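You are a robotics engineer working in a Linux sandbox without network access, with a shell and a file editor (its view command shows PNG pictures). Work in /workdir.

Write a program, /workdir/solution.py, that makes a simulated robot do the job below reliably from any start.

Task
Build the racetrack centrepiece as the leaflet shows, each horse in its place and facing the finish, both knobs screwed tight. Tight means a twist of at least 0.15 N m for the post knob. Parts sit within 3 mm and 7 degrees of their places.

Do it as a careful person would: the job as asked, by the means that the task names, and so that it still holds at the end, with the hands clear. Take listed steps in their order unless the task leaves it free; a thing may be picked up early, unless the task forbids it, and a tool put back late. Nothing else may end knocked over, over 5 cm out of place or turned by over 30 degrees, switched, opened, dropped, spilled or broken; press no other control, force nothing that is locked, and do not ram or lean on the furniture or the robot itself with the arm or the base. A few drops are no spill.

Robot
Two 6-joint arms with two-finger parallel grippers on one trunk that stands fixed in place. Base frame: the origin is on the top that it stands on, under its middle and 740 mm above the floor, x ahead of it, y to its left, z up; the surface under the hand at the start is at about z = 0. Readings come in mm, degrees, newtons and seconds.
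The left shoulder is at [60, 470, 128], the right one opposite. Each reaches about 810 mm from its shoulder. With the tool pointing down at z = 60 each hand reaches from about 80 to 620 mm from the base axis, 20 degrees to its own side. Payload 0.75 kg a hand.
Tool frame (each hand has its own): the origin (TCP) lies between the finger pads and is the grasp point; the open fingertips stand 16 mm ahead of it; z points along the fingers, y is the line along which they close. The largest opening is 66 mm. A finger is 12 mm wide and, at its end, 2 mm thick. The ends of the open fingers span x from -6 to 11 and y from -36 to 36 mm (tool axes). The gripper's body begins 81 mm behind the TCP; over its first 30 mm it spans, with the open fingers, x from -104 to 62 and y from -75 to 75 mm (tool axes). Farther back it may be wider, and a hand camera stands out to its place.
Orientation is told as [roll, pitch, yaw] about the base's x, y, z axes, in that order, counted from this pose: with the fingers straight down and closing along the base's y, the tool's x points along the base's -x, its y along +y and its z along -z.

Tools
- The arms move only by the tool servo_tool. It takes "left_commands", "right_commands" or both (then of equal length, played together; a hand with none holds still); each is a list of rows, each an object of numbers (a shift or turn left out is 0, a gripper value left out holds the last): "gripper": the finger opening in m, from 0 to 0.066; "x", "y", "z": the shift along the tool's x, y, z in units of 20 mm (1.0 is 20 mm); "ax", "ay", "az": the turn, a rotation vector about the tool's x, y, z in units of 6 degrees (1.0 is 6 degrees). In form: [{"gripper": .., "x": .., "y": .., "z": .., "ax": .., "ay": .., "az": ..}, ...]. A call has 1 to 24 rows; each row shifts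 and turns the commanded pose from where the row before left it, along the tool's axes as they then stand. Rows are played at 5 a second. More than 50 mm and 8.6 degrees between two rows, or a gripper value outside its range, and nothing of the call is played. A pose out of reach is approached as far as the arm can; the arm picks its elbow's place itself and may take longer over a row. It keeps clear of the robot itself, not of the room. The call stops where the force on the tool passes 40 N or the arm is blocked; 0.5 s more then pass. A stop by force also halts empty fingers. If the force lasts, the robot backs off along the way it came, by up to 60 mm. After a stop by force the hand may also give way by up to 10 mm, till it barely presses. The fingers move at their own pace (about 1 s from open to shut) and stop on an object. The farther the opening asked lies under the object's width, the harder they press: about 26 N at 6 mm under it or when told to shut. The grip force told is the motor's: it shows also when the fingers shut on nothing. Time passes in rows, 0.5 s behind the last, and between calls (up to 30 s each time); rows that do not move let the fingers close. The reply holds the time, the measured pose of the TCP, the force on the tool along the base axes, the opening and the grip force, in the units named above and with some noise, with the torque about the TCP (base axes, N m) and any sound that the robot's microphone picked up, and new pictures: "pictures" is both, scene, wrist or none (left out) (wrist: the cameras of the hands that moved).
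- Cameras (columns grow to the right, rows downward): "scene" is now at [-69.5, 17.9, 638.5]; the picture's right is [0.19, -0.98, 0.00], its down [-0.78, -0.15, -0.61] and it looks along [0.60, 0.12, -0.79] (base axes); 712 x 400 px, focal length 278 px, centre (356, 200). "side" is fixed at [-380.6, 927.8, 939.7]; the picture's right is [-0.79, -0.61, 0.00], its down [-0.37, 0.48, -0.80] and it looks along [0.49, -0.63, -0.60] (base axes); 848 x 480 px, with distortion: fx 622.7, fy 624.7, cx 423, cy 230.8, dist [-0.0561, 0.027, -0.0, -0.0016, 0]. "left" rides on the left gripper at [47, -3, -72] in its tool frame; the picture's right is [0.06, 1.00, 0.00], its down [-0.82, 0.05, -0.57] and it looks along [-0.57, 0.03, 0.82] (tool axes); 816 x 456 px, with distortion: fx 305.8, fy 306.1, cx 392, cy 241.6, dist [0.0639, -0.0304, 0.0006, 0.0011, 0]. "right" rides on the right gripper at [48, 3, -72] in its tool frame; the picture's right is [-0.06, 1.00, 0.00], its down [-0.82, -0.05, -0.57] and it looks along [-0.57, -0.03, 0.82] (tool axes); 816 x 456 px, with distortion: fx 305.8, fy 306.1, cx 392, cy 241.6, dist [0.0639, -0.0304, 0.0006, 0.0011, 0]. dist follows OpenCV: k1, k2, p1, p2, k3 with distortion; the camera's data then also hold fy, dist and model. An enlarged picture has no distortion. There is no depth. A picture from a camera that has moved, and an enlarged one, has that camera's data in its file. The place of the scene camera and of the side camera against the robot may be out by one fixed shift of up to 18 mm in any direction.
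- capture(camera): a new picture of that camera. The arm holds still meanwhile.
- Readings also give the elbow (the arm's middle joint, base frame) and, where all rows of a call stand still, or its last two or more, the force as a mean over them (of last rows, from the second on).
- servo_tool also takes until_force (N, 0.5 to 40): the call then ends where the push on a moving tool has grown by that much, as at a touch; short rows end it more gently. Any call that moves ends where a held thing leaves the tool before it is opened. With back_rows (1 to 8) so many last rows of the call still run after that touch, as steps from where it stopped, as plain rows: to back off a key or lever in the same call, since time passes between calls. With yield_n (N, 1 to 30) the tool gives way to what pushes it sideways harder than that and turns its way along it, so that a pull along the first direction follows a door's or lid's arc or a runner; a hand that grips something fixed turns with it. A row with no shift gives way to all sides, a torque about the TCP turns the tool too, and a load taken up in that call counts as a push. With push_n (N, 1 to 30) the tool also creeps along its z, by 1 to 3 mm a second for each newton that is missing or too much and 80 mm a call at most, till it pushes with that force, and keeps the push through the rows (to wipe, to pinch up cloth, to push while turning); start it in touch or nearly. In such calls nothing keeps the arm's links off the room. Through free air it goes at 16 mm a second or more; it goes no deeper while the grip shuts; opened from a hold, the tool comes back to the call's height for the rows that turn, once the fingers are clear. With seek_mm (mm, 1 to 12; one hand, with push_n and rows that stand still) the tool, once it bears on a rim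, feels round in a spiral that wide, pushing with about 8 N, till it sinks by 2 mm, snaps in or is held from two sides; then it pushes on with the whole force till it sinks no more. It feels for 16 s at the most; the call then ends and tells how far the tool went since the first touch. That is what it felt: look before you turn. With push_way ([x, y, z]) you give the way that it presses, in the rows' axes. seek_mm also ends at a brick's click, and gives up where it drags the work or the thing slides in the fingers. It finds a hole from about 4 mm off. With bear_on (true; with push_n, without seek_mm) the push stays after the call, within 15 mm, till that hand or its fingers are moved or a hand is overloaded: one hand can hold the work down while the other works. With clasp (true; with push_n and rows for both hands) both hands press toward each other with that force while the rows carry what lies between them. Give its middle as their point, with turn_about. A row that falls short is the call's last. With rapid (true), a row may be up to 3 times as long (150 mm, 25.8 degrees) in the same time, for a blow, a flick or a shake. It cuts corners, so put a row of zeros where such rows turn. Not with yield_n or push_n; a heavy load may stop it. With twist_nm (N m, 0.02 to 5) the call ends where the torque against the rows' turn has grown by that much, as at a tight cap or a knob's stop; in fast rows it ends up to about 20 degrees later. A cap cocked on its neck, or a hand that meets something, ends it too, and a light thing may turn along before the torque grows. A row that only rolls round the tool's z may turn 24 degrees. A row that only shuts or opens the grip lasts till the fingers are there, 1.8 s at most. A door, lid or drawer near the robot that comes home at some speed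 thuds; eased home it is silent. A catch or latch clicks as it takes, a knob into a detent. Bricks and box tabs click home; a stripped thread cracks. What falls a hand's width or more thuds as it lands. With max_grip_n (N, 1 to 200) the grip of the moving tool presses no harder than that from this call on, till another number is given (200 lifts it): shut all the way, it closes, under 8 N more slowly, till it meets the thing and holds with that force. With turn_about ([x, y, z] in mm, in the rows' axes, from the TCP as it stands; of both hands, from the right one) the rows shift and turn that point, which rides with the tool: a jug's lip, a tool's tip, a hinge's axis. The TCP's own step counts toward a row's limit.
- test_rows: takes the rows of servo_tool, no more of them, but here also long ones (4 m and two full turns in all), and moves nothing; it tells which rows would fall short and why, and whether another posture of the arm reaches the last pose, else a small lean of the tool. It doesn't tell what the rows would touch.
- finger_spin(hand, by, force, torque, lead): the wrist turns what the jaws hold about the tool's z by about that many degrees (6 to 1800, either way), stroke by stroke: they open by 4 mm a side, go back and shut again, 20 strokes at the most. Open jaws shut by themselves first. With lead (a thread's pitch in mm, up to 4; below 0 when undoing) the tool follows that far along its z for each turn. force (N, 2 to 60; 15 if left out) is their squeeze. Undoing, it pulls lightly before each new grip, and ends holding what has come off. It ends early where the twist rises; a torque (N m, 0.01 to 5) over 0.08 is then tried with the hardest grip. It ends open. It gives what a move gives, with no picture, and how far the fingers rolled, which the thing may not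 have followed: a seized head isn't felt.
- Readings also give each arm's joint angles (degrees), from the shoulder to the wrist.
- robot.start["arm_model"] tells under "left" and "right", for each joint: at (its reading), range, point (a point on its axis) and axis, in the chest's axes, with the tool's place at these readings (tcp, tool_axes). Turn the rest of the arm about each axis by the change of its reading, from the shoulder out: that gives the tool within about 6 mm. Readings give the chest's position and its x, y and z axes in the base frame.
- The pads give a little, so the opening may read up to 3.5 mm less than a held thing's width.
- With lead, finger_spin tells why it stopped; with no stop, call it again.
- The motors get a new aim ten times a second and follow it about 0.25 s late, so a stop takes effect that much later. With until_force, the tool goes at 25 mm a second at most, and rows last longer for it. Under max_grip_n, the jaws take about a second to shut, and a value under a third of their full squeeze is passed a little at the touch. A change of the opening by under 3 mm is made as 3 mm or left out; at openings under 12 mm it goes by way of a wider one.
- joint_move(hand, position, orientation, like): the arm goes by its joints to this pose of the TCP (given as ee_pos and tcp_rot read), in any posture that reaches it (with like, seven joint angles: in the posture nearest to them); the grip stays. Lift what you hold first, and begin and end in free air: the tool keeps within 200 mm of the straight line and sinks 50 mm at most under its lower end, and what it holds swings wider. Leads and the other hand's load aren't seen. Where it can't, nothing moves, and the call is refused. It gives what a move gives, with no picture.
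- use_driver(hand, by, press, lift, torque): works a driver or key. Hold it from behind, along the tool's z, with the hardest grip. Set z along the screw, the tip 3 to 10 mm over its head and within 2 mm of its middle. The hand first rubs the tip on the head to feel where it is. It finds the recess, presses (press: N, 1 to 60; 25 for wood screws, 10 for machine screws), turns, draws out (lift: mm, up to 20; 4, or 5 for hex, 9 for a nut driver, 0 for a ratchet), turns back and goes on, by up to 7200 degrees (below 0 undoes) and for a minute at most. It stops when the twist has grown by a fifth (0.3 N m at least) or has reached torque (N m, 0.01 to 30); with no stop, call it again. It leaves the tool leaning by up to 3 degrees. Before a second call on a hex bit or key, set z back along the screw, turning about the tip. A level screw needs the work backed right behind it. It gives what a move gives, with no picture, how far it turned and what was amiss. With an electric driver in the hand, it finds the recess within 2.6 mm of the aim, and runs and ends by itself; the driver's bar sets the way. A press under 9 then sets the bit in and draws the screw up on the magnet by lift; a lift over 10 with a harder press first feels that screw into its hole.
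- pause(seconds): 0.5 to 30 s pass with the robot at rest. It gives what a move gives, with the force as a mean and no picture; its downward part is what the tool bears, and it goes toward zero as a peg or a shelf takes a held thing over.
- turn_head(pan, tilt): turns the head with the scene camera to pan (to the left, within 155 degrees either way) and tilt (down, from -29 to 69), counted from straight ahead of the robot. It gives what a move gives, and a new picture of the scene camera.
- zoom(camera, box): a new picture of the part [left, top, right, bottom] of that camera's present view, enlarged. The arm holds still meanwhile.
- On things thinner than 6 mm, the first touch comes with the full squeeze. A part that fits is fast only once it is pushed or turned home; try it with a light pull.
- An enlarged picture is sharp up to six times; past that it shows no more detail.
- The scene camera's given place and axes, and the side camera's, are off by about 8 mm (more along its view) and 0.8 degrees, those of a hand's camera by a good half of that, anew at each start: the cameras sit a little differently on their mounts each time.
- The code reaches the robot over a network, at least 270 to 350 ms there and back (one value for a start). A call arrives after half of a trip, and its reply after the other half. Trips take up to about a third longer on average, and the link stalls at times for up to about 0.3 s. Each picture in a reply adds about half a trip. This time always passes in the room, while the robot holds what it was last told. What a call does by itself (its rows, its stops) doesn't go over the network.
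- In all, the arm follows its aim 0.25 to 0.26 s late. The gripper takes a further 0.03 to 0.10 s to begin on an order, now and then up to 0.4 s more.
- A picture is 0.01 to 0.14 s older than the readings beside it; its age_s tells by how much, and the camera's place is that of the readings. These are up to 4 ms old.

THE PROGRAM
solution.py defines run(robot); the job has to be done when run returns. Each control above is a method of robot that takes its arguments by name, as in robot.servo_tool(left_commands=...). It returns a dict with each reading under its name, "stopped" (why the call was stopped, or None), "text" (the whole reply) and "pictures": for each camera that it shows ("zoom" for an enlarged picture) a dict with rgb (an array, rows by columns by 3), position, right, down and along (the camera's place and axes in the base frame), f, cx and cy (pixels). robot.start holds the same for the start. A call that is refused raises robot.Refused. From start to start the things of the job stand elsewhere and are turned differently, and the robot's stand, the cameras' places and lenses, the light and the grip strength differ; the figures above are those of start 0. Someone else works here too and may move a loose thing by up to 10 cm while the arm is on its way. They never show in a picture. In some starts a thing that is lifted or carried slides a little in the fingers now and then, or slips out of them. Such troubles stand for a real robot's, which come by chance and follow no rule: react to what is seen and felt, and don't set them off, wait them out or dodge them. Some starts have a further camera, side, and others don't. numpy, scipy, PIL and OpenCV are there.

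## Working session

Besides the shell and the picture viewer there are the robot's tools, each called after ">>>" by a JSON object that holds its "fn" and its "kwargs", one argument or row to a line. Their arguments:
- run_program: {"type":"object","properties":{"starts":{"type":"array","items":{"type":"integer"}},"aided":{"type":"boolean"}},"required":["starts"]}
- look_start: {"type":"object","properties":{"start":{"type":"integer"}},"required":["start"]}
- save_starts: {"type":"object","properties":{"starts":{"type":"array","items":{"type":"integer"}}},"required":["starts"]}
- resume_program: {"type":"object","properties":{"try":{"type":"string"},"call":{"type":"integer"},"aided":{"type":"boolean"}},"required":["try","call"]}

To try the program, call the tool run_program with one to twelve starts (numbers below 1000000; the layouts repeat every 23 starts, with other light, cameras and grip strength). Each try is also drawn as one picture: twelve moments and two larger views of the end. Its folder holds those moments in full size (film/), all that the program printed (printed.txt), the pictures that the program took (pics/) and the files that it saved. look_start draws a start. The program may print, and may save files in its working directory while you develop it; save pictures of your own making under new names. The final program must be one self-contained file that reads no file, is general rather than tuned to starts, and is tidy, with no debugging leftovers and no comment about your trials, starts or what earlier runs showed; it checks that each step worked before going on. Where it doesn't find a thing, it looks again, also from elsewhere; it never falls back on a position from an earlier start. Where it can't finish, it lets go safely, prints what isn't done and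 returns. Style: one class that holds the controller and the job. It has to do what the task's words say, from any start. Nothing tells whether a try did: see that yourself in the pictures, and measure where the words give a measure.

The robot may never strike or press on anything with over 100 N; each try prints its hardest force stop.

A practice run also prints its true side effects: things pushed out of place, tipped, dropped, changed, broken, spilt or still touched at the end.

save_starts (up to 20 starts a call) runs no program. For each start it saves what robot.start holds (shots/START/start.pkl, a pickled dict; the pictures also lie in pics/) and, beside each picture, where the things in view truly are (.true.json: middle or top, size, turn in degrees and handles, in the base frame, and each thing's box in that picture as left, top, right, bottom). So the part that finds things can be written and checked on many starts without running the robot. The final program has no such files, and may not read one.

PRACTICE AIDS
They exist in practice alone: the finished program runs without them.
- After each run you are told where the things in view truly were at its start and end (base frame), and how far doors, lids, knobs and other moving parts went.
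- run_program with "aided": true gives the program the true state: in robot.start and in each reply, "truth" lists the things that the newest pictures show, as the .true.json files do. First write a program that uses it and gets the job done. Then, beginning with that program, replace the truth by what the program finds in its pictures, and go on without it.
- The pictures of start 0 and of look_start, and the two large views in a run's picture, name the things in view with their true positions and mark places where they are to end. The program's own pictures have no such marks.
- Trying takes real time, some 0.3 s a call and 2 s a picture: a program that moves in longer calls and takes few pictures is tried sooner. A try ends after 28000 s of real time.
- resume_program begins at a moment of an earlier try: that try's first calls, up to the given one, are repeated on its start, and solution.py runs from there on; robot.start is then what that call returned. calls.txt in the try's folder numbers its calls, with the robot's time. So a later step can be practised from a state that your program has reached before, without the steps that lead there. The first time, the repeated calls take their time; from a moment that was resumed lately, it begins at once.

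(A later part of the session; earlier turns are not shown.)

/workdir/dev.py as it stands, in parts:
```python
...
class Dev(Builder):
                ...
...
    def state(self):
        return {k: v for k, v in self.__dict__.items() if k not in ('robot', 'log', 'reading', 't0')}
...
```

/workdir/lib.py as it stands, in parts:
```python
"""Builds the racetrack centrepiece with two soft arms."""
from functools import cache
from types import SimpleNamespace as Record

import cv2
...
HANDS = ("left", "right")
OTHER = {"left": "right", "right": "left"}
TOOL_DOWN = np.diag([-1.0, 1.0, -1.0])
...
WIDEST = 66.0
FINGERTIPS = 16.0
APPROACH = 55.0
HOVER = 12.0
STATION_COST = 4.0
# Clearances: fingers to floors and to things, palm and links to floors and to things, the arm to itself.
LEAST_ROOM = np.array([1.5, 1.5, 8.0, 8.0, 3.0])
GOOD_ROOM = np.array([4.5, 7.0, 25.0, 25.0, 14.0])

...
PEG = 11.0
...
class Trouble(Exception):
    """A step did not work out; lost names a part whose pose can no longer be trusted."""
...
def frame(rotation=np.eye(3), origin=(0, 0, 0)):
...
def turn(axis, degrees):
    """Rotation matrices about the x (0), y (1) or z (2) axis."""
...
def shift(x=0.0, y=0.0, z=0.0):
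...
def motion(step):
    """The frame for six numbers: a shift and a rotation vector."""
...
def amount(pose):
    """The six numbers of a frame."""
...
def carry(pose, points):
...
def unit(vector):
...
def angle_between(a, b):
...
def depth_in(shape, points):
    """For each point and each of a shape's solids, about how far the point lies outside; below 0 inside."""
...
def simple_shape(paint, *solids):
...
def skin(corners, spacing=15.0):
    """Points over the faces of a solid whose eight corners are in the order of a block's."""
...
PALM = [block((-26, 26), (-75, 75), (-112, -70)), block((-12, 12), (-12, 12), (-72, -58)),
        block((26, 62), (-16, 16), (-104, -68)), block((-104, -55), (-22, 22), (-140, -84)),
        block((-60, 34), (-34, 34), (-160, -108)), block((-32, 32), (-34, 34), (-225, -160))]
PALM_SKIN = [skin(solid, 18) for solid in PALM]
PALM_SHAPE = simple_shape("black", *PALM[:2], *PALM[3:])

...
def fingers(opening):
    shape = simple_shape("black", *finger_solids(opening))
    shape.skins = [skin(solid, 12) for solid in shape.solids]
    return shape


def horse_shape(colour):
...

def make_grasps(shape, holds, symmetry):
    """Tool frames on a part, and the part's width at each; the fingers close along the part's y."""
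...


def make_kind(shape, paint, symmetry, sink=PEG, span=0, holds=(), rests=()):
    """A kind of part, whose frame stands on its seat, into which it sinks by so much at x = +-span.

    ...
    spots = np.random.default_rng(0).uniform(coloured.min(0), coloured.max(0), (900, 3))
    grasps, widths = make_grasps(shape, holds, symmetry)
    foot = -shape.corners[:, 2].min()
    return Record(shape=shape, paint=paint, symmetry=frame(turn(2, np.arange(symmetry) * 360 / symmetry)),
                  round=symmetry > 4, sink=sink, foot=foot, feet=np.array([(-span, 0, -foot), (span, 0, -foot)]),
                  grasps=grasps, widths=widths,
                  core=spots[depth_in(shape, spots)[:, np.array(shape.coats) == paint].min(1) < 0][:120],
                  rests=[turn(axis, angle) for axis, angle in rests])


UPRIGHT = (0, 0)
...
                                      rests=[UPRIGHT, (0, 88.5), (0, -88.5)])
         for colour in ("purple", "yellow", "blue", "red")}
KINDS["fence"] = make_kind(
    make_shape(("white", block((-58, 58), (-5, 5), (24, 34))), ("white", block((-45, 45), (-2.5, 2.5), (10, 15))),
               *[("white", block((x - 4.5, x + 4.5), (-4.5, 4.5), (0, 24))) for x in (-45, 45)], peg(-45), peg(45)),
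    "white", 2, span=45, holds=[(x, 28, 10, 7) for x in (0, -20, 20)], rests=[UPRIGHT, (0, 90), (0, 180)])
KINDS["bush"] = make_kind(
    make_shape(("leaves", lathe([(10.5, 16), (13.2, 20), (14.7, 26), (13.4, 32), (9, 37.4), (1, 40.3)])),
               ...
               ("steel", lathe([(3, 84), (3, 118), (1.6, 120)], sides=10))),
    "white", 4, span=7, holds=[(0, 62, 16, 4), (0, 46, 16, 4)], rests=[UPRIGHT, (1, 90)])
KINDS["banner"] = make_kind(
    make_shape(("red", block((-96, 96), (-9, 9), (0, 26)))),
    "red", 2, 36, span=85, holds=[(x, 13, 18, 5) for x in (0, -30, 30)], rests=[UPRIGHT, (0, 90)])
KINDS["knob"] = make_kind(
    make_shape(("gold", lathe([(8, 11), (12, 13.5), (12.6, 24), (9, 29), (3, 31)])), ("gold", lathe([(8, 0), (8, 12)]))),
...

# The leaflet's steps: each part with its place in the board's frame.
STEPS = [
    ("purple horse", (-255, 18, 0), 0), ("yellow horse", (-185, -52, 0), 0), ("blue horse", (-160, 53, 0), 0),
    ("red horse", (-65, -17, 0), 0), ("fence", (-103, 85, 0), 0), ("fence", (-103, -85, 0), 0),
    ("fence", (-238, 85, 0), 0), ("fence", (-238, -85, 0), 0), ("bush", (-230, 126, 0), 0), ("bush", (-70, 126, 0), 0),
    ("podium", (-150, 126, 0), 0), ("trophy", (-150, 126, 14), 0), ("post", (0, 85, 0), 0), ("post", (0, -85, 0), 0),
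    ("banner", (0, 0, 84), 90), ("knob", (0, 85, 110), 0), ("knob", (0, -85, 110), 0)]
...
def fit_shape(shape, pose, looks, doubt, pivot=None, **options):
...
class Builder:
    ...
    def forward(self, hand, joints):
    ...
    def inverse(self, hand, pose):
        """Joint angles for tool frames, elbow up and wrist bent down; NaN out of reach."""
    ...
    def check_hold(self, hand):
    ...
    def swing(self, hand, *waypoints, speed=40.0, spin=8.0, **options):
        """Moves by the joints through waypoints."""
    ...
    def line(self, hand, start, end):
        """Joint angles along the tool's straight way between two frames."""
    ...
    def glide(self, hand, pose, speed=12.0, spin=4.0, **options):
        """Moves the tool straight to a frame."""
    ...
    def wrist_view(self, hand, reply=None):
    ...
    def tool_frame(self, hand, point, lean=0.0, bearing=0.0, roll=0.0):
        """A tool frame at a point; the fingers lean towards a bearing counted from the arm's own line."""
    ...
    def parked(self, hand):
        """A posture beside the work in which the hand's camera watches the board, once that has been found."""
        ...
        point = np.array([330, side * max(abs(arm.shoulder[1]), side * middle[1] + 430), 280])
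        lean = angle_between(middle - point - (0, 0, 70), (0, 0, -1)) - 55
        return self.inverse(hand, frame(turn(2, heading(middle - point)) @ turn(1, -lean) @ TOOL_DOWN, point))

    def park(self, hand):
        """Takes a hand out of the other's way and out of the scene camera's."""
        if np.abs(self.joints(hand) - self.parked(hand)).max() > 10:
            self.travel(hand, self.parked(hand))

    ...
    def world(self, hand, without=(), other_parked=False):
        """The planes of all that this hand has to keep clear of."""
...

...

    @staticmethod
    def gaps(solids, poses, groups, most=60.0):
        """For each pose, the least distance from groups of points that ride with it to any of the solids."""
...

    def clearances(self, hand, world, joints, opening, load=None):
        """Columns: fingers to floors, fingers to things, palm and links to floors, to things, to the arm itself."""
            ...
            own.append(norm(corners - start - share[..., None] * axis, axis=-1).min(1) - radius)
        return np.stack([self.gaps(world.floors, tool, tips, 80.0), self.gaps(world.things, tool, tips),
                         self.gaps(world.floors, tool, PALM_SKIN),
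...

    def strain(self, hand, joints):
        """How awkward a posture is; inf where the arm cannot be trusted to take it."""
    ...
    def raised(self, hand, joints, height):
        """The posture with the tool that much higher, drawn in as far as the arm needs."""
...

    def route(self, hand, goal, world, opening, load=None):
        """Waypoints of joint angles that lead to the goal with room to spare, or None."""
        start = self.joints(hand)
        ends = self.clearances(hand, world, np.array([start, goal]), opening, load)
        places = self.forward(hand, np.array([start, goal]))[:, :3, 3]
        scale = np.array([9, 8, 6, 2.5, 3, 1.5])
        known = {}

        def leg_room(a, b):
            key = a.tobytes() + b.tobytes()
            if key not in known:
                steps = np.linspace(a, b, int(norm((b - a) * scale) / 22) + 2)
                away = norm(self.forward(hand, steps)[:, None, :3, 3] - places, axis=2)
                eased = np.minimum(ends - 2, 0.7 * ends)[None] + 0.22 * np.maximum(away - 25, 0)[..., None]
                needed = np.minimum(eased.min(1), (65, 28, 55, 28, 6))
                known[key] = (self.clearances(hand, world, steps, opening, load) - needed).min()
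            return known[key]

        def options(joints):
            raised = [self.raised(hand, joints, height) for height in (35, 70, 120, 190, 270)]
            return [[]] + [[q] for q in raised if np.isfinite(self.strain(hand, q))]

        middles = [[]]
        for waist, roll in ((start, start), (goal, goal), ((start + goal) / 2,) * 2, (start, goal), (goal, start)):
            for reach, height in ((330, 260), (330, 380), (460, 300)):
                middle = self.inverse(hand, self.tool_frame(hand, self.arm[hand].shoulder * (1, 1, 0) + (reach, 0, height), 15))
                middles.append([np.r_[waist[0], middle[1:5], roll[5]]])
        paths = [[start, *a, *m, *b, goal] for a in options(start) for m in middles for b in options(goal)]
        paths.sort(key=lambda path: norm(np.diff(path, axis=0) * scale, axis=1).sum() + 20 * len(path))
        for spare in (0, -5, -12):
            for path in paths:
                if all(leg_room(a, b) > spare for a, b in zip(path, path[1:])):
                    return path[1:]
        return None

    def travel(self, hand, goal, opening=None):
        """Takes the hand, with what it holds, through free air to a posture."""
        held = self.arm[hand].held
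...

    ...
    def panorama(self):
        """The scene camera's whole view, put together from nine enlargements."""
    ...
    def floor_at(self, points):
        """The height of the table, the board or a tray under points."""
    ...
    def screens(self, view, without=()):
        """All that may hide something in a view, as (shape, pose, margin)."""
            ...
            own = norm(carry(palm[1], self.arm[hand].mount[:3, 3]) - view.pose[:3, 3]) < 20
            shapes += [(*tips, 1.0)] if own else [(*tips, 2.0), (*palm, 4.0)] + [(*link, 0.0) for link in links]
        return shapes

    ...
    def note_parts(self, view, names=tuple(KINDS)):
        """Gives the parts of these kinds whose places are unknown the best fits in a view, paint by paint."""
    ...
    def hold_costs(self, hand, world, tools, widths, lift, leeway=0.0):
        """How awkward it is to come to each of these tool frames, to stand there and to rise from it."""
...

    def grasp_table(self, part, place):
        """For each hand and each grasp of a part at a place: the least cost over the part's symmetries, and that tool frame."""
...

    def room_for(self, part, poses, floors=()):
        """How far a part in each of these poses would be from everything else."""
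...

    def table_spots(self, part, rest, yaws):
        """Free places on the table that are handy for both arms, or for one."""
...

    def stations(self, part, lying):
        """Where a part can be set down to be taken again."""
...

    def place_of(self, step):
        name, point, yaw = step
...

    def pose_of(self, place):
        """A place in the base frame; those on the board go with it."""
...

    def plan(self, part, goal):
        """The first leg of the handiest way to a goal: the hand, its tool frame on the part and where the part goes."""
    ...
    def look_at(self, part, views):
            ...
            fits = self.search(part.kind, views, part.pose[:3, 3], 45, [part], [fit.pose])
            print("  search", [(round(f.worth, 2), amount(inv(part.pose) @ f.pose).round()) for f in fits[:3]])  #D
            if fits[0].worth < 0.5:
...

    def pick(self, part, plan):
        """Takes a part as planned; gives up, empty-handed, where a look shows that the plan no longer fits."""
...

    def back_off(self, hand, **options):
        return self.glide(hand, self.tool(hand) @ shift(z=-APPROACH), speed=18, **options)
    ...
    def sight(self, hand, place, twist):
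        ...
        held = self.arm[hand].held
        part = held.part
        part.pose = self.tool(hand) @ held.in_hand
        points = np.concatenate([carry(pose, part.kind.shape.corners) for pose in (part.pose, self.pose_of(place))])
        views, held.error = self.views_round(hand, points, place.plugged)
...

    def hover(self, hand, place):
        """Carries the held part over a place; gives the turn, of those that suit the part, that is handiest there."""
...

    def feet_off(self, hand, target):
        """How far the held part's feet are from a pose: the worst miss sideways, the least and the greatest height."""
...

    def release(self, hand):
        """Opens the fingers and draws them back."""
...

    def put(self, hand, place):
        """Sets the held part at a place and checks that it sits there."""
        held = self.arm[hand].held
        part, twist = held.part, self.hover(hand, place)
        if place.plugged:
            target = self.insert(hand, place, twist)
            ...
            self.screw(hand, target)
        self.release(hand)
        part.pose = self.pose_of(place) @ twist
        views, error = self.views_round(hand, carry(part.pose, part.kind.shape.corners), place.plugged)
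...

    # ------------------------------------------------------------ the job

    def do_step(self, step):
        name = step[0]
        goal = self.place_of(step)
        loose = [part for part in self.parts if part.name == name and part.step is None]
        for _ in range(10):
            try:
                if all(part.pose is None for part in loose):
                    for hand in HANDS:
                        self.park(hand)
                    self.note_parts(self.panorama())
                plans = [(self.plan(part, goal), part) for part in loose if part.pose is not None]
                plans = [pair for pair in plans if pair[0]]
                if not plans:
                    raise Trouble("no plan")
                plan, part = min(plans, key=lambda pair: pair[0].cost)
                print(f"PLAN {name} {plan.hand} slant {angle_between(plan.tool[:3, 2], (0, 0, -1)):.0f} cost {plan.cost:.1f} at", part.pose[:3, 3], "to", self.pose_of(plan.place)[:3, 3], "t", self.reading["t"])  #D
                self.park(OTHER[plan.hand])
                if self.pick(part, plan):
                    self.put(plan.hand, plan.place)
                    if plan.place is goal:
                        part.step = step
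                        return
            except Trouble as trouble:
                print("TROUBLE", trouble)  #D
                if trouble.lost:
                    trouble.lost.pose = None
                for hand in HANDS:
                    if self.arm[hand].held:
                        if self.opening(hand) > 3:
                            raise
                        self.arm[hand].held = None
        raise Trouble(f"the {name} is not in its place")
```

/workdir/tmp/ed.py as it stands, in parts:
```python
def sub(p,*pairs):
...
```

View /workdir/tmp/a.png

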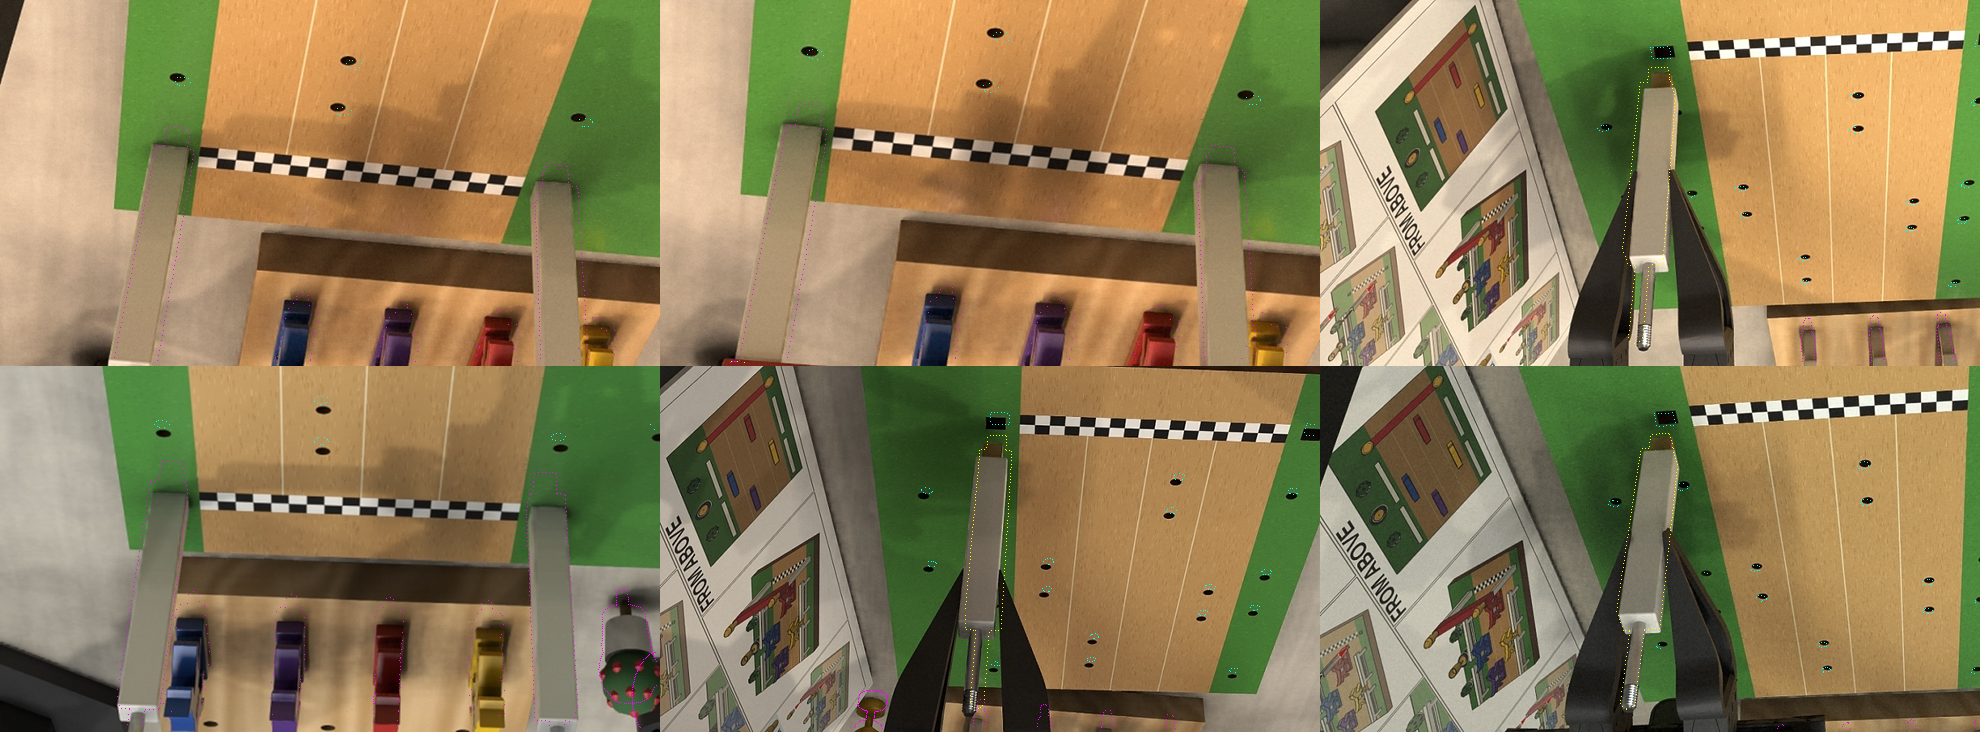

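```bash
cd /workdir && python3 - <<'E'
import sys; sys.path.insert(0,'tmp')
from ed import *
sub('src/00_head.py',('STATION_COST = 4.0\n','STATION_COST = 4.0\nHANDOVER_COST = 4.5\nHANDOVER_SLACK = 10.0\n'))
p='src/02_shapes.py'
sub(p,('''PALM_SHAPE = simple_shape("black", *PALM[:2], *PALM[3:])''','''PALM_SHAPE = simple_shape("black", *PALM)'''),
('''    shape.skins = [skin(solid, 12) for solid in shape.solids]
    return shape
''','''    shape.skins = [skin(solid, 6 if solid[:, 2].max() > 0 else 12) for solid in shape.solids]
    return shape


def gaps(solids, poses, groups, most=60.0):
    """For each pose, the least distance from groups of points that ride with it to any of the solids."""
    least = np.full(len(poses), most)
    for points in groups:
        middle = (points.min(0) + points.max(0)) / 2
        rough = (solids[..., :3] @ carry(poses, middle[None])[:, 0].T + solids[..., 3:]).max(1).T
        pose, solid = np.nonzero(rough - norm(points - middle, axis=1).max() < least[:, None])
        planes = (solids[solid] @ poses[pose]).astype(np.float32)
        spots = np.c_[points, np.ones(len(points))].astype(np.float32).T
        heights = (planes.reshape(-1, 4) @ spots).reshape(len(pose), solids.shape[1], len(points))
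        np.minimum.at(least, pose, heights.max(1).min(1))
    return least
'''))
between(p,'def make_grasps','def make_kind','''def make_grasps(shape, holds, edge_holds, twists):
    """Tool frames on a part, and the part's width at each; holds close along its y, edge holds along its z."""
    tools, widths = np.zeros((0, 4, 4)), []
    for roll, tilts, group in ((0, (-8, -4, 4, 8, *range(-180, 180, 15)), holds),
                               (90, [side + tilt for side in (0, 180) for tilt in (-30, -15, -7, 0, 7, 15, 30)], edge_holds)):
        for (x, z, width, depth), tilt, flip in product(group, tilts, (0, 180)):
            tool = frame(turn(0, roll) @ turn(1, tilt) @ turn(2, flip) @ TOOL_DOWN, (x, 0, z)) @ shift(z=depth - FINGERTIPS)
            known = np.isclose(tools[:, None], twists @ tool).all((2, 3)).any()
            if not known and depth_in(shape, carry(tool, np.concatenate(PALM_SKIN))).min() > 7:
                tools = np.r_[tools, [tool]]
                widths.append(width)
    return tools, np.array(widths)


''')
sub(p,('span=0, holds=(), rests=()):','span=0, holds=(), edge_holds=(), rests=()):'),
('''    grasps, widths = make_grasps(shape, holds, symmetry)
''','''    twists = frame(turn(2, np.arange(symmetry) * 360 / symmetry))
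    grasps, widths = make_grasps(shape, holds, edge_holds, twists)
'''),('''symmetry=frame(turn(2, np.arange(symmetry) * 360 / symmetry)),
                  round=symmetry > 4, sink=sink, foot=foot, feet=np.array([(-span, 0, -foot), (span, 0, -foot)]),
                  grasps=grasps, widths=widths,
''','''symmetry=twists, round=symmetry > 4, sink=sink, foot=foot,
                  feet=np.array([(-span, 0, -foot), (span, 0, -foot)]), grasps=grasps, widths=widths,
'''),
('''KINDS = {colour + " horse": make_kind(horse_shape(colour), colour, 1, span=17, holds=[(0, 26, 13, 4)],
                                      rests=[UPRIGHT, (0, 88.5), (0, -88.5)])
         for colour in ("purple", "yellow", "blue", "red")}''','''KINDS = {colour + " horse": make_kind(
    horse_shape(colour), colour, 1, span=17, holds=[(0, 26, 13, 4), (14, 29, 13, 4), (-15, 28, 13, 4)],
    edge_holds=[(-2, 18.7, 37, 3), (-2, 18.7, 37, 1.5)], rests=[UPRIGHT, (0, 88.5), (0, -88.5)])
    for colour in ("purple", "yellow", "blue", "red")}'''),
('holds=[(x, 28, 10, 7) for x in (0, -20, 20)], rests','holds=[(x, 28, 10, 7) for x in (0, -20, 20)],\n    edge_holds=[(x, 22, 24, 2.4) for x in (0, -25, 25)], rests'),
('(0, 46, 16, 4)]','(0, 46, 16, 4), (0, 22, 16, 4)]'),
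('holds=[(x, 13, 18, 5) for x in (0, -30, 30)], rests','holds=[(x, 13, 18, 5) for x in (0, -30, 30)],\n    edge_holds=[(x, 13, 26, 4) for x in (0, -45, 45)], rests'))
sub('src/00_head.py',('from functools import cache\n','from functools import cache\nfrom itertools import product\n'))
sub(p,('''# The leaflet's steps''','''

def swap_costs(kind, giver, width):
    """How awkward it is to take a part from fingers at the frame giver, for each of its twists and grasps."""
    takers = inv(giver) @ kind.symmetry[:, None] @ kind.grasps
    angle = angle_between(takers[..., :3, 2], (0, 0, 1))
    cost = np.where((angle > 58) & (angle < 142), ((angle - 90) / 45) ** 2, np.inf)
    room = np.full(cost.shape, 9.0)
    for grip, (giver_slack, taker_slack) in product(np.unique(kind.widths), ((0, HANDOVER_SLACK), (HANDOVER_SLACK, 0))):
        pair = fingers(round(width + giver_slack)), fingers(round(grip + taker_slack))
        for back in (0, 20):
            poses = shift(z=back * (giver_slack > 0)) @ takers @ shift(z=-back * (taker_slack > 0))
            for one, other, relation in ((*pair, poses), (*pair[::-1], inv(poses))):
                live = np.isfinite(cost) & (kind.widths == grip) & (room > 2.5)
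                solids = np.r_[one.bulk, PALM_SHAPE.bulk]
                room[live] = np.minimum(room[live], gaps(solids, relation[live], other.skins + PALM_SKIN, 9.0))
    return np.where(room > 2.5, cost + ((9 - room) / 3.5) ** 2, np.inf)


@cache
def swap_table(name):
    """The cost of handing a part over from each of its grasps to each other one."""
    kind = KINDS[name]
    coarse = Record(**{**vars(kind), "symmetry": kind.symmetry[::3 if kind.round else 1]})
    return np.array([swap_costs(coarse, grasp, width).min(0) for grasp, width in zip(kind.grasps, kind.widths)])


# The leaflet's steps'''))
p='src/30_plan.py'
between(p,'    @staticmethod\n    def gaps','    def clearances','')
s=open(p).read().replace('self.gaps(','gaps('); open(p,'w').write(s)
between(p,'    def route','    def travel','''    def route(self, hand, goal, world, opening, load=None):
        """Waypoints of joint angles that lead to the goal with as much room to spare as can be had, or None."""
        start = self.joints(hand)
        ends = self.clearances(hand, world, np.array([start, goal]), opening, load)
        places = self.forward(hand, np.array([start, goal]))[:, :3, 3]
        scale = np.array([9, 8, 6, 2.5, 3, 1.5])
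        known = {}

        def is_free(a, b, growth):
            key = a.tobytes() + b.tobytes()
            if key not in known:
                steps = np.linspace(a, b, int(norm((b - a) * scale) / 18) + 2)
                known[key] = (norm(self.forward(hand, steps)[:, None, :3, 3] - places, axis=2),
                              self.clearances(hand, world, steps, opening, load))
            away, room = known[key]
            eased = np.minimum(ends - 2, 0.7 * ends)[None] + growth * np.maximum(away - 25, 0)[..., None]
            return np.all(room > np.minimum(eased.min(1), np.array([200, 125, 230, 125, 27]) * growth))

        def options(joints):
            poses = [self.raised(hand, joints, height) for height in (35, 70, 120, 190, 270)]
            poses += [self.inverse(hand, self.forward(hand, joints) @ shift(z=-back)) for back in (60, 130)]
            return [[]] + [[q] for q in poses if np.isfinite(self.strain(hand, q))]

        middles = [[]]
        for waist, roll in ((start, start), (goal, goal), ((start + goal) / 2,) * 2, (start, goal), (goal, start)):
            for reach, height in ((330, 260), (330, 380), (460, 300)):
                middle = self.inverse(hand, self.tool_frame(hand, self.arm[hand].shoulder * (1, 1, 0) + (reach, 0, height), 15))
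                middles.append([np.r_[waist[0], middle[1:5], roll[5]]])
        paths = [[start, *a, *m, *b, goal] for a, m, b in product(options(start), middles, options(goal))]
        paths.sort(key=lambda path: norm(np.diff(path, axis=0) * scale, axis=1).sum() + 20 * len(path))
        for growth, path in product((0.22, 0.12, 0.05), paths):
            if all(is_free(a, b, growth) for a, b in zip(path, path[1:])):
                print("  route", growth, len(path)) if growth < 0.2 else 0  #D
                return path[1:]
        return None

''')
p='src/40_find.py'
sub(p,('''            shapes += [(*tips, 1.0)] if own''','''            shapes += [(*tips, 1.0)] if own'''))
p='src/20_calib.py'
sub(p,('(0, 0, -1)) - 55','(0, 0, -1)) - 40'),('self.travel(hand, self.parked(hand))','self.travel(hand, self.parked(hand), None if self.arm[hand].held else WIDEST)'),
 ('if np.abs(self.joints(hand) - self.parked(hand)).max() > 10:','if np.abs(self.joints(hand) - self.parked(hand)).max() > 6:'))
p='src/50_hold.py'
s=open(p).read().replace('self.gaps(','gaps('); open(p,'w').write(s)
between(p,'    def grasp_table','    def room_for','''    def grasp_costs(self, hand, part, place, grasps, widths, leeway=0.0):
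        """For each twist of a part at a place and each of these grasps: how awkward it is for a hand."""
        tools = (self.pose_of(place) @ part.kind.symmetry)[:, None] @ grasps
        slant = angle_between(grasps[:, :3, 2], (0, 0, -1))
        cost = np.tile(np.where(slant < 16 + 5 * leeway, slant / 2, np.inf) if place.screwed else 0 * slant, (len(tools), 1))
        cost += np.abs(carry(grasps, [(0, 0, 10)])[:, 0, 0]) / 60
        live = np.isfinite(cost)
        cost[live] += self.hold_costs(hand, self.world(hand, [part], other_parked=True), tools[live],
                                      np.broadcast_to(widths, cost.shape)[live], place.lift, leeway)
        return cost

    def grasp_table(self, part, place):
        """The costs of all of a part's grasps at a place, by hand, twist and grasp."""
        return np.array([self.grasp_costs(hand, part, place, part.kind.grasps, part.kind.widths) for hand in HANDS])

''')
between(p,'    def stations','    def place_of','''    def stations(self, part):
        """Where a part can be stood up to be taken again."""
        kind = part.kind
        if kind.foot == 0:
            return self.table_spots(part, np.eye(3), [0] if kind.round else range(0, 180, 30))
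        fitting = [self.place_of(step) for step in STEPS if KINDS[step[0]].foot == PEG and (
            KINDS[step[0]].shape.radius == kind.shape.radius or kind.round and len(KINDS[step[0]].symmetry) > 2)]
        return [place for place in fitting if self.room_for(part, self.pose_of(place)[None])[0] > 4]

''')
between(p,'    def plan(',None,'''    def prospects(self, part, goal, thorough):
        """What it costs to get a part to its goal: from each place on the way, and from each hand and grasp."""
        places = [goal] + (self.stations(part) if thorough else [])
        tables = np.array([self.grasp_table(part, place).min(1) for place in places])
        onward, held = np.zeros(len(places)), tables[0]
        for _ in range(4 * thorough):
            onward[1:] = (tables[1:] + held).min((1, 2)) + STATION_COST
            held = np.minimum((tables + onward[:, None, None]).min(0),
                              (swap_table(part.name) + held[::-1, None]).min(2) + HANDOVER_COST)
        return Record(places=places, onward=onward, held=held)

    def plan_pick(self, part, goal):
        """The hand and its tool frame on a part that begin the handiest way to a goal, or None."""
        sunk = self.floor_at(part.pose[:3, 3]) - carry(part.pose, part.kind.shape.corners)[:, 2].min()
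        lift = part.kind.sink if part.plugged else max(float(sunk), 0)
        here = self.grasp_table(part, Record(pose=part.pose, lift=lift, plugged=False, screwed=False))
        for thorough in (False, True):
            totals = here + self.prospects(part, goal, thorough).held[:, None]
            if totals.min() < 1.5 * STATION_COST:
                break
        if np.isinf(totals.min()):
            return None
        hand, twist, grasp = np.unravel_index(totals.argmin(), totals.shape)
        return Record(part=part, hand=HANDS[hand], tool=part.pose @ part.kind.symmetry[twist] @ part.kind.grasps[grasp],
                      width=part.kind.widths[grasp], lift=lift, cost=totals.min())

    def plan_carry(self, hand, goal):
        """What a hand had best do with what it holds: set it at a place, or meet the other hand; None if neither."""
        held = self.arm[hand].held
        part, grasp = held.part, inv(held.in_hand)
        options = []
        for thorough in (False, True):
            prospects = self.prospects(part, goal, thorough)
            for place, onward in zip(prospects.places, prospects.onward):
                costs = self.grasp_costs(hand, part, place, grasp[None], held.width, 0.7)[:, 0]
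                options.append(Record(cost=costs.min() + onward, place=place, twist=part.kind.symmetry[costs.argmin()]))
            if options[0].cost < 1.5 * STATION_COST:
                return options[0]
        costs = swap_costs(part.kind, grasp, held.width) + prospects.held[HANDS.index(OTHER[hand])] + HANDOVER_COST
        for twist, choice in zip(*np.unravel_index(np.argsort(costs, None)[:12], costs.shape)):
            taker = part.kind.symmetry[twist] @ part.kind.grasps[choice]
            if costs[twist, choice] < min(option.cost for option in options):
                cost, posture = self.meeting(hand, held.in_hand @ taker)
                options.append(Record(cost=costs[twist, choice] + cost / 3, place=None, posture=posture, taker=taker,
                                      width=part.kind.widths[choice]))
        best = min(options, key=lambda option: option.cost)
        return best if np.isfinite(best.cost) else None

    def meeting(self, hand, taker):
        """The cost and the giving arm's posture for a handover in which the other tool stands at this frame of its own."""
        held, other = self.arm[hand].held, OTHER[hand]
        across, up = unit((0, 0, 1) - taker[:3, 2]) * np.sign(self.arm[other].shoulder[1]), -unit((0, 0, 1) + taker[:3, 2])
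        pitch, roll, yaw, *point = np.random.default_rng(0).uniform((-45, -35, -55, 170, -180, 110), (45, 35, 55, 430, 180, 340), (5000, 6)).T
        givers = frame(turn(2, yaw) @ turn(0, roll) @ turn(1, pitch) @ np.array([np.cross(across, up), across, up]), np.transpose(point))
        stages = [(who, self.inverse(who, tools @ shift(z=-back)))
                  for who, tools in ((hand, givers), (other, givers @ taker)) for back in (0, APPROACH)]
        cost = sum(self.strain(who, joints) for who, joints in stages) / 2 + point[2] / 150
        order = np.argsort(cost)[:min(np.isfinite(cost).sum(), 150)]
        for who, joints in stages:
            if len(order):
                load = carry(held.in_hand, held.part.kind.shape.corners) if who == hand else None
                room = self.clearances(who, self.world(who, other_parked=True), joints[order], 50, load)
                order = order[np.all(room > (35, 25, 30, 25, 10), 1)]
        return (cost[order[0]], stages[0][1][order[0]]) if len(order) else (np.inf, None)
''')
p='src/60_move.py'
between(p,'    def pick(','    def back_off','''    def close_on(self, hand, part, tool, width):
        """Runs the open fingers in to a tool frame on a part and shuts them."""
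        opening = self.opening(hand)
        above = tool @ shift(z=-0.55 * APPROACH)
        path = np.r_[self.line(hand, self.tool(hand), above), self.line(hand, above, tool)]
        self.swing(hand, *path, speed=14, spin=4, rest=1)
        if (inv(tool) @ self.tool(hand))[2, 3] < -5:
            self.back_off(hand)
            raise Trouble(f"the fingers landed on the {part.name}", lost=part)
        self.settle_on(hand, tool, [(0, 0, 12)], 1.6, 2)
        slack = amount(inv(self.tool(hand)) @ tool) * (1, 0, 1, 0, 1, 0)
        self.grip(hand, 0)
        print("  grip %.1f of %.0f" % (self.opening(hand), width))  #D
        if not width - 6.5 < self.opening(hand) < width + 3:
            self.grip(hand, opening)
            self.back_off(hand)
            raise Trouble(f"the {part.name} was missed", lost=part)
        self.arm[hand].held = Record(part=part, in_hand=motion(slack) @ inv(tool) @ part.pose, width=width)
        part.pose, part.plugged = None, False

    def pick(self, plan):
        """Takes a part as planned, unless a look at it shows that the plan no longer fits."""
        hand, part = plan.hand, plan.part
        grasp = inv(part.pose) @ plan.tool
        opening = self.opening_for(hand, part, plan.tool, plan.width)
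        self.travel(hand, self.inverse(hand, plan.tool @ shift(z=-APPROACH)), opening)
        if not self.look_at(part, [self.wrist_view(hand)]):
            raise Trouble(f"the {part.name} is not where it was", lost=part)
        variants = part.pose @ part.kind.symmetry @ grasp
        changes = norm(amount(inv(plan.tool) @ variants), axis=1)
        tool = variants[changes.argmin()]
        cost = self.hold_costs(hand, self.world(hand, [part]), tool[None], np.array([plan.width]), plan.lift, 0.7)
        if changes.min() < 18 and np.isfinite(cost[0]):
            self.close_on(hand, part, tool, plan.width)
            self.glide(hand, shift(z=plan.lift + HOVER) @ tool)
            self.fit_held(hand, [self.wrist_view(hand)])

    def hand_over(self, hand, move):
        """Passes the held part to the other hand."""
        held, other = self.arm[hand].held, OTHER[hand]
        part = held.part
        self.travel(hand, move.posture)
        self.fit_held(hand, [self.wrist_view(hand)])
        part.pose = self.tool(hand) @ held.in_hand
        try:
            self.travel(other, self.inverse(other, part.pose @ move.taker @ shift(z=-APPROACH)), move.width + HANDOVER_SLACK)
            view = self.wrist_view(other)
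            self.check_hold(hand)
            looks = [(view, self.screens(view, [part]))]
            fit = max((fit_shape(part.kind.shape, part.pose @ shift(*aside), looks, (3, 3, 3, 1.5, 1.5, 1.5), passes=4)
                       for aside in np.r_[np.zeros((1, 3)), 6 * np.eye(3), -6 * np.eye(3)]), key=lambda fit: fit.score)
            print("  taker %.2f" % fit.score, fit.scores, amount(inv(part.pose @ move.taker) @ fit.pose @ move.taker), fit.spread)  #D
            part.pose = fit.pose
            self.close_on(other, part, part.pose @ move.taker, move.width)
        finally:
            part.pose = None
        self.release(hand, held.width + HANDOVER_SLACK)
        self.check_hold(other)
        self.park(hand)
        self.fit_held(other, [self.wrist_view(other)])

''')
between(p,'    def hover','    def feet_off','')
between(p,'    def release','    def put(','''    def release(self, hand, opening):
        self.arm[hand].held = None
        self.grip(hand, opening)
        self.back_off(hand, rest=1)

''')
sub(p,('''    def put(self, hand, place):''','''    def put(self, hand, place, twist):'''),
('''        part, twist = held.part, self.hover(hand, place)
''','''        part = held.part
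        self.travel(hand, self.inverse(hand, shift(z=place.lift + HOVER) @ self.pose_of(place) @ twist @ inv(held.in_hand)))
'''),('        self.release(hand)\n','        self.release(hand, self.opening_for(hand, part, self.tool(hand), held.width) - 4)\n'),
("[(round(f.worth, 2), amount(inv(part.pose) @ f.pose).round()) for f in fits[:3]]","*['%.2f %s' % (f.worth, amount(inv(part.pose) @ f.pose).round()) for f in fits[:2]]"))
open('src/70_job.py','w').write('''
    # ------------------------------------------------------------ the job

    def holder(self):
        return next((hand for hand in HANDS if self.arm[hand].held), None)

    def fetch(self, name, goal):
        """Takes up the handiest loose part of a kind."""
        loose = [part for part in self.parts if part.name == name and part.step is None]
        if any(part.pose is None for part in loose):
            for hand in HANDS:
                self.park(hand)
            self.note_parts(self.panorama())
        plans = [self.plan_pick(part, goal) for part in loose if part.pose is not None]
        if not any(plans):
            raise Trouble(f"no {name} was found within reach")
        plan = min(filter(None, plans), key=lambda plan: plan.cost)
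        print(f"[{self.ncall}] PICK {name} {plan.hand} slant {angle_between(plan.tool[:3, 2], (0, 0, -1)):.0f} cost {plan.cost:.1f} at", plan.part.pose[:3, 3], "t", self.reading["t"])  #D
        self.park(OTHER[plan.hand])
        self.pick(plan)

    def advance(self, step):
        """Makes the next move towards a step."""
        goal, hand = self.place_of(step), self.holder()
        if hand is None:
            self.fetch(step[0], goal)
            return
        part = self.arm[hand].held.part
        self.park(OTHER[hand])
        move = self.plan_carry(hand, goal)
        if move is None:
            raise Trouble(f"the {part.name} is held awkwardly")
        print(f"[{self.ncall}] MOVE {hand} cost {move.cost:.1f}", "handover" if move.place is None else "goal" if move.place is goal else move.place.pose[:3, 3], "t", self.reading["t"])  #D
        if move.place is None:
            self.hand_over(hand, move)
        else:
            self.put(hand, move.place, move.twist)
            part.step = step if move.place is goal else None

    def do_step(self, step):
        for _ in range(16):
            if any(part.step is step for part in self.parts):
                return
            try:
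                self.advance(step)
            except Trouble as trouble:
                print("TROUBLE", trouble)  #D
                if trouble.lost:
                    trouble.lost.pose = None
        raise Trouble(f"the {step[0]} is not in its place")
''')
between('dev.py','    def pick(self','    def state','''    def put(self, hand, place, twist):
        part = self.arm[hand].held.part
        try: return super().put(hand, place, twist)
        finally:
            T = [t for t in self.reading.get('truth') or [] if kname(t) == part.name]
            if T:
                t = min(T, key=lambda t: norm(np.array(t['centre']) - self.pose_of(place)[:3, 3]))
                print('  truth', t['centre'], t['yaw'], t['tilt'], 'want', carry(self.pose_of(place), part.kind.shape.middle).round(1))
''')
E
./mkx.sh e11; cat > tmp/t16.py <<'E'
import sys,time; sys.path.insert(0,'.')
t=time.time()
from lib import *
print('import',time.time()-t)
for n,k in KINDS.items():
    if 'horse' in n and n!='red horse': continue
    t=time.time(); T=swap_table(n); print(n,len(k.grasps),'%.1fs'%(time.time()-t),np.isfinite(T).mean().round(2),np.isfinite(T).any(1).mean().round(2),T.min().round(1))
E
python3 tmp/t16.py
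```

```text
import 0.9470303058624268
red horse 224 3.2s 0.09 0.86 0.0
fence 116 1.9s 0.34 0.97 0.0
bush 28 0.3s 0.17 0.96 1.2
podium 28 0.3s 0.25 1.0 0.1
trophy 28 0.3s 0.13 0.89 1.8
post 66 0.9s 0.29 0.95 0.0
banner 94 1.6s 0.44 1.0 0.0
knob 28 0.3s 0.11 0.86 2.2
```

>>> {"fn": "resume_program", "kwargs": {
  "try": "013_start29",
  "call": 164,
  "aided": true
}}

```text
start 29: the program ran to its end; ended at 700 s after 163 calls; force stops 0; side effects: none; picture: runs/015_start29/film.png
truly, at the start (base frame, mm): track fence middle [172.0, 322.0, 30.0], turned -125.0 degrees; track fence middle [213.0, 294.0, 30.0], turned -125.0 degrees; track fence middle [254.0, 265.0, 30.0], turned -125.0 degrees; track fence middle [295.0, 236.0, 30.0], turned -125.0 degrees; red racehorse middle [315.0, -324.0, 38.0], turned -92.0 degrees; blue racehorse middle [215.0, -320.0, 38.0], turned -92.0 degrees; yellow racehorse middle [365.0, -326.0, 38.0], turned -92.0 degrees; purple racehorse middle [265.0, -322.0, 38.0], turned -92.0 degrees; finish post middle [250.0, 390.0, 73.0], turned -125.0 degrees; finish post middle [315.0, 344.0, 73.0], turned -125.0 degrees; finish banner middle [578.0, -354.0, 13.0], turned 115.0 degrees; rose bush middle [97.0, -266.0, 26.0], turned 48.0 degrees; rose bush middle [437.0, -307.0, 26.0], turned 124.0 degrees; podium middle [467.0, -391.0, 16.0], turned 17.0 degrees; gold trophy middle [451.0, 443.0, 21.0], turned 110.0 degrees; post knob middle [537.0, 362.0, 12.0], turned 128.0 degrees
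truly, at the end (base frame, mm): track fence middle [172.0, 322.0, 30.0], turned -125.0 degrees; track fence middle [213.0, 294.0, 30.0], turned -125.0 degrees; track fence middle [254.0, 265.0, 30.0], turned -125.0 degrees; track fence middle [295.0, 236.0, 30.0], turned -125.0 degrees; red racehorse middle [315.0, -324.0, 38.0], turned -92.0 degrees; blue racehorse middle [215.0, -320.0, 38.0], turned -92.0 degrees; yellow racehorse middle [365.0, -326.0, 38.0], turned -92.0 degrees; purple racehorse middle [265.0, -322.0, 38.0], turned -92.0 degrees; finish post middle [218.0, -165.0, 75.0], turned 179.0 degrees; finish post middle [388.0, -172.0, 75.0], turned -2.0 degrees; finish banner middle [303.0, -168.0, 118.0], turned 178.0 degrees; rose bush middle [97.0, -266.0, 26.0], turned 48.0 degrees; rose bush middle [437.0, -307.0, 26.0], turned 124.0 degrees; podium middle [467.0, -391.0, 16.0], turned 17.0 degrees; gold trophy middle [451.0, 443.0, 21.0], turned 110.0 degrees; post knob middle [411.0, -163.0, 36.0], turned -8.0 degrees
CRASH n(b)
         ~~~~^^^
  File "solution.py", line 1848, in main
    for step in STEPS[15:]: b.do_step(step)
                            ~~~~~~~~~^^^^^^
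  File "solution.py", line 1765, in do_step
    raise Trouble(f"the {step[0]} is not in its place")
<run_path>.Trouble: the knob is not in its place
```

```bash
cd /workdir && cut -c1-420 runs/015_start29/log.txt | grep -v "^  File\|^    [a-z~^]" | head -70
```

```text
[164] PICK knob left slant 27 cost 9.3 at [525.13 376.3   13.18] t 278.2
  look knob 0.73 1.00 [-1.13  2.16  2.53  5.41  0.    0.28]
  search 0.84 [-2.  2.  2.  5. -0.  0.] 0.74 [-2.  2.  2.  5. -0.  0.]
  settle [ 0.86 -0.66  0.66] 1.08
  grip 23.3 of 25
  held 0.81 [(78, 0.8)] [ -0.11   0.03   0.08  -0.13 -10.25  -0.12] [0.56 0.26 0.74 1.83 2.67 0.84]
[173] MOVE left cost 10.3 handover t 293.8
  held 0.80 [(80, 0.79)] [ 0.55 -0.02 -0.66 -0.02  1.51 -0.08] [0.57 0.25 0.76 1.8  2.62 0.84]
  taker 0.90 [(52, 0.9)] [-0.49 -0.84  5.84 -0.18 -0.01 -0.04] [0.68 0.77 1.29 1.43 1.48 1.48]
  settle [ 0.07 -0.17 -0.29] 0.18
  grip 23.0 of 25
  held 0.88 [(72, 0.88)] [ 0.25 -0.67 -2.47 -0.02 -0.41  0.02] [0.5  0.25 0.79 1.86 3.53 0.99]
[186] MOVE right cost 2.2 goal t 319.4
  board [(40, 0.29), (17, 0.94), (64, 0.88), (120, 0.86)] [ 0.08 -0.07  0.    0.    0.    0.08]
  error [(59, 0.91), (97, 0.88), (90, 0.89)] [-1.64 -1.46  0.59  0.01  0.04 -0.11] [0.22 0.16 0.48]
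  error [(88, 0.69), (387, 0.5)] [ 1.55  0.16  0.64 -0.05 -0.21 -0.12] [0.27 2.07 0.59]
  held 0.55 [(73, 0.77), (43, 0.64), (57, 0.25)] [ 0.62  0.29 -1.37 -1.47 -5.41  0.09] [0.22 0.24 0.33 1.32 1.25 0.99]
  [191] OFF miss 2.51 height 22.73 [-1.45  2.04 22.73  5.39  1.51  0.02]
  settle [ 0.38  0.47 -0.86] 0.61
  dip [ 0.2  -0.21  9.24] [5.0, 5.1, 10.2]
  board [(43, 0.76), (17, 0.09), (51, 0.9), (119, 0.78)] [ 2.   -0.45  0.    0.    0.   -0.43]
  error [(40, 0.79), (36, 0.91), (81, 0.78)] [-3.23 -0.73  0.23  0.01  0.02  0.23] [0.25 0.18 0.55]
  error [(90, 0.7), (375, 0.53)] [-0.61 -0.89  0.23 -0.01 -0.13  0.03] [0.26 2.09 0.59]
  held 0.57 [(82, 0.72), (55, 0.87), (55, 0.12)] [-0.43 -0.12  1.69 -1.08  8.03 -0.09] [0.22 0.21 0.25 1.18 1.29 0.99]
  [196] OFF miss 2.40 height 8.11 [ 0.3  -2.38  8.11 -7.88  1.26 -0.33]
CHECKPOINT knob196 call 196 t 329.5
6.02 times; it has an f, cx and cy of its own
STOP 197 finger_spin the grip shut on nothing
SPIN [ 0.39 -1.12  4.25 -0.01  0.03 97.75] 353.3 the grip shut on nothing ['t: 353.3', 'heard: thud', 'fingers rolled: 130.0', 'strokes: 2', 'stopped: the grip shut on nothing'] [{'name': 'post knob', 'centre': [409.0, -156.0, 36.0], 'size': [25.0, 25.0, 31.0], 'yaw': -10.0, 'tilt': 162, 'foot_top_z': [16.0, 55.0]}]
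STOP 198 finger_spin the jaws are shut, and hold nothing
SPIN [-0.  0.  0.  0.  0. -0.] 355.6 the jaws are shut, and hold nothing ['t: 355.6', 'fingers rolled: 0.0', 'strokes: 0', 'stopped: the jaws are shut, and hold nothing'] [{'name': 'post knob', 'centre': [409.0, -156.0, 36.0], 'size': [25.0, 25.0, 31.0], 'yaw': -10.0, 'tilt': 162, 'foot_top_z': [16.0, 55.0]}]
STOP 199 finger_spin the jaws are shut, and hold nothing
SPIN [-0.  0.  0.  0.  0. -0.] 357.9 the jaws are shut, and hold nothing ['t: 357.9', 'fingers rolled: 0.0', 'strokes: 0', 'stopped: the jaws are shut, and hold nothing'] [{'name': 'post knob', 'centre': [409.0, -156.0, 36.0], 'size': [25.0, 25.0, 31.0], 'yaw': -10.0, 'tilt': 162, 'foot_top_z': [16.0, 55.0]}]
STOP 200 finger_spin the jaws are shut, and hold nothing
SPIN [-0.  0.  0.  0.  0. -0.] 360.1 the jaws are shut, and hold nothing ['t: 360.1', 'fingers rolled: 0.0', 'strokes: 0', 'stopped: the jaws are shut, and hold nothing'] [{'name': 'post knob', 'centre': [409.0, -156.0, 36.0], 'size': [25.0, 25.0, 31.0], 'yaw': -10.0, 'tilt': 162, 'foot_top_z': [16.0, 55.0]}]
  board [(44, 0.56), (17, 0.2), (52, 0.86), (119, 0.8)] [-0.37 -0.35  0.    0.    0.   -0.33]
  error [(69, 0.36), (62, 0.56), (376, 0.71)] [-3.1  -0.41 -0.01 -0.03  0.03  0.22] [0.27 0.22 0.45]
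  error [(94, 0.78), (353, 0.54)] [-0.39 -1.49  0.19  0.01 -0.16  0.09] [0.25 2.04 0.58]
  put 0.07 [(103, 0.12), (91, 0.07), (102, 0.03)] [-0.53  0.16  0.16 -0.4  -0.28 -0.05]
  truth [409.0, -156.0, 36.0] -10.0 162 want [ 394.1 -170.9  145.6]
TROUBLE the knob does not sit
[219] PICK knob left slant 48 cost 12.7 at [539.95 274.    13.31] t 374.2
  look knob 0.82 1.00 [-0.37 -3.06 -5.48 -4.2   0.   -0.22]
  search 0.93 [-1. -4. -5. -6.  0. -0.] 0.83 [-0. -4. -5. -7. -0. -0.]
  settle [ 0.01  0.73 -0.01] 0.73
  grip 23.0 of 25
  held 0.83 [(72, 0.83)] [ 1.83  0.09 -3.62 -0.01 11.4   0.02] [0.74 0.35 0.81 1.91 3.92 0.99]
[226] MOVE left cost 5.1 [120.  60.   0.] t 390.2
  held 0.81 [(70, 0.81), (24, 0.81)] [ -1.26   0.07  -0.84   0.04 -12.49   0.03] [0.47 0.27 1.04 1.9  3.61 0.99]
  truth [409.0, -156.0, 36.0] -10.0 162 want [120.   60.   15.5]
TROUBLE the left arm does not reach
[245] PICK knob right slant 0 cost 0.0 at [118.75  61.04  -1.06] t 408.4
  look knob 0.83 1.00 [ 0.99  1.74 -1.28  0.    0.    0.  ]
  settle [ 2.5  -0.79 -0.95] 2.62
  settle [-0.5  -1.02 -2.79] 1.13
  settle [ 0.45  0.14 -0.15] 0.48
  grip 22.6 of 25
  held 0.82 [(83, 0.82)] [ 1.49 -0.58 -0.21 -0.67  0.15 -0.01] [0.44 0.26 0.8  1.61 1.58 0.99]
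[254] MOVE right cost 0.4 goal t 427.8
  board [(42, 0.53), (17, 0.18), (60, 0.83), (139, 0.78)] [-0.23  0.06  0.    0.    0.   -0.14]
  error [(86, 0.93), (89, 0.9), (84, 0.92)] [-2.63 -1.55 -0.6   0.01 -0.    0.79] [0.21 0.16 0.45]
  error [(92, 0.68), (388, 0.5)] [ 0.59  0.11  0.37 -0.04 -0.16  0.01] [0.27 2.09 0.59]
  held 0.59 [(80, 0.72), (60, 0.87), (64, 0.2)] [ 0.29  0.39 -0.48 -1.27 -0.62 -0.  ] [0.22 0.22 0.32 1.1  1.06 0.99]
  [259] OFF miss 2.71 height 21.53 [-0.35  2.69 21.53  1.14  0.86 -0.6 ]
  settle [-0.37 -0.73 -1.58] 0.82
  dip [1.08 0.79 8.96] [4.4, 3.9, 15.2]
  board [(42, 0.83), (17, 0.13), (47, 0.44), (134, 0.76)] [0.42 1.19 0.   0.   0.   0.26]
  error [(74, 0.9), (88, 0.83), (73, 0.91)] [-2.81 -1.36  0.21 -0.37  0.05  0.52] [0.2  0.16 0.44]
  error [(91, 0.68), (395, 0.51)] [ 0.64  1.24  0.69 -0.09 -0.11 -0.06] [0.26 2.03 0.58]
  held 0.58 [(83, 0.75), (59, 0.86), (63, 0.15)] [-0.01 -0.18 -0.02 -0.39  1.23  0.01] [0.24 0.22 0.3  1.09 1.15 0.99]
```

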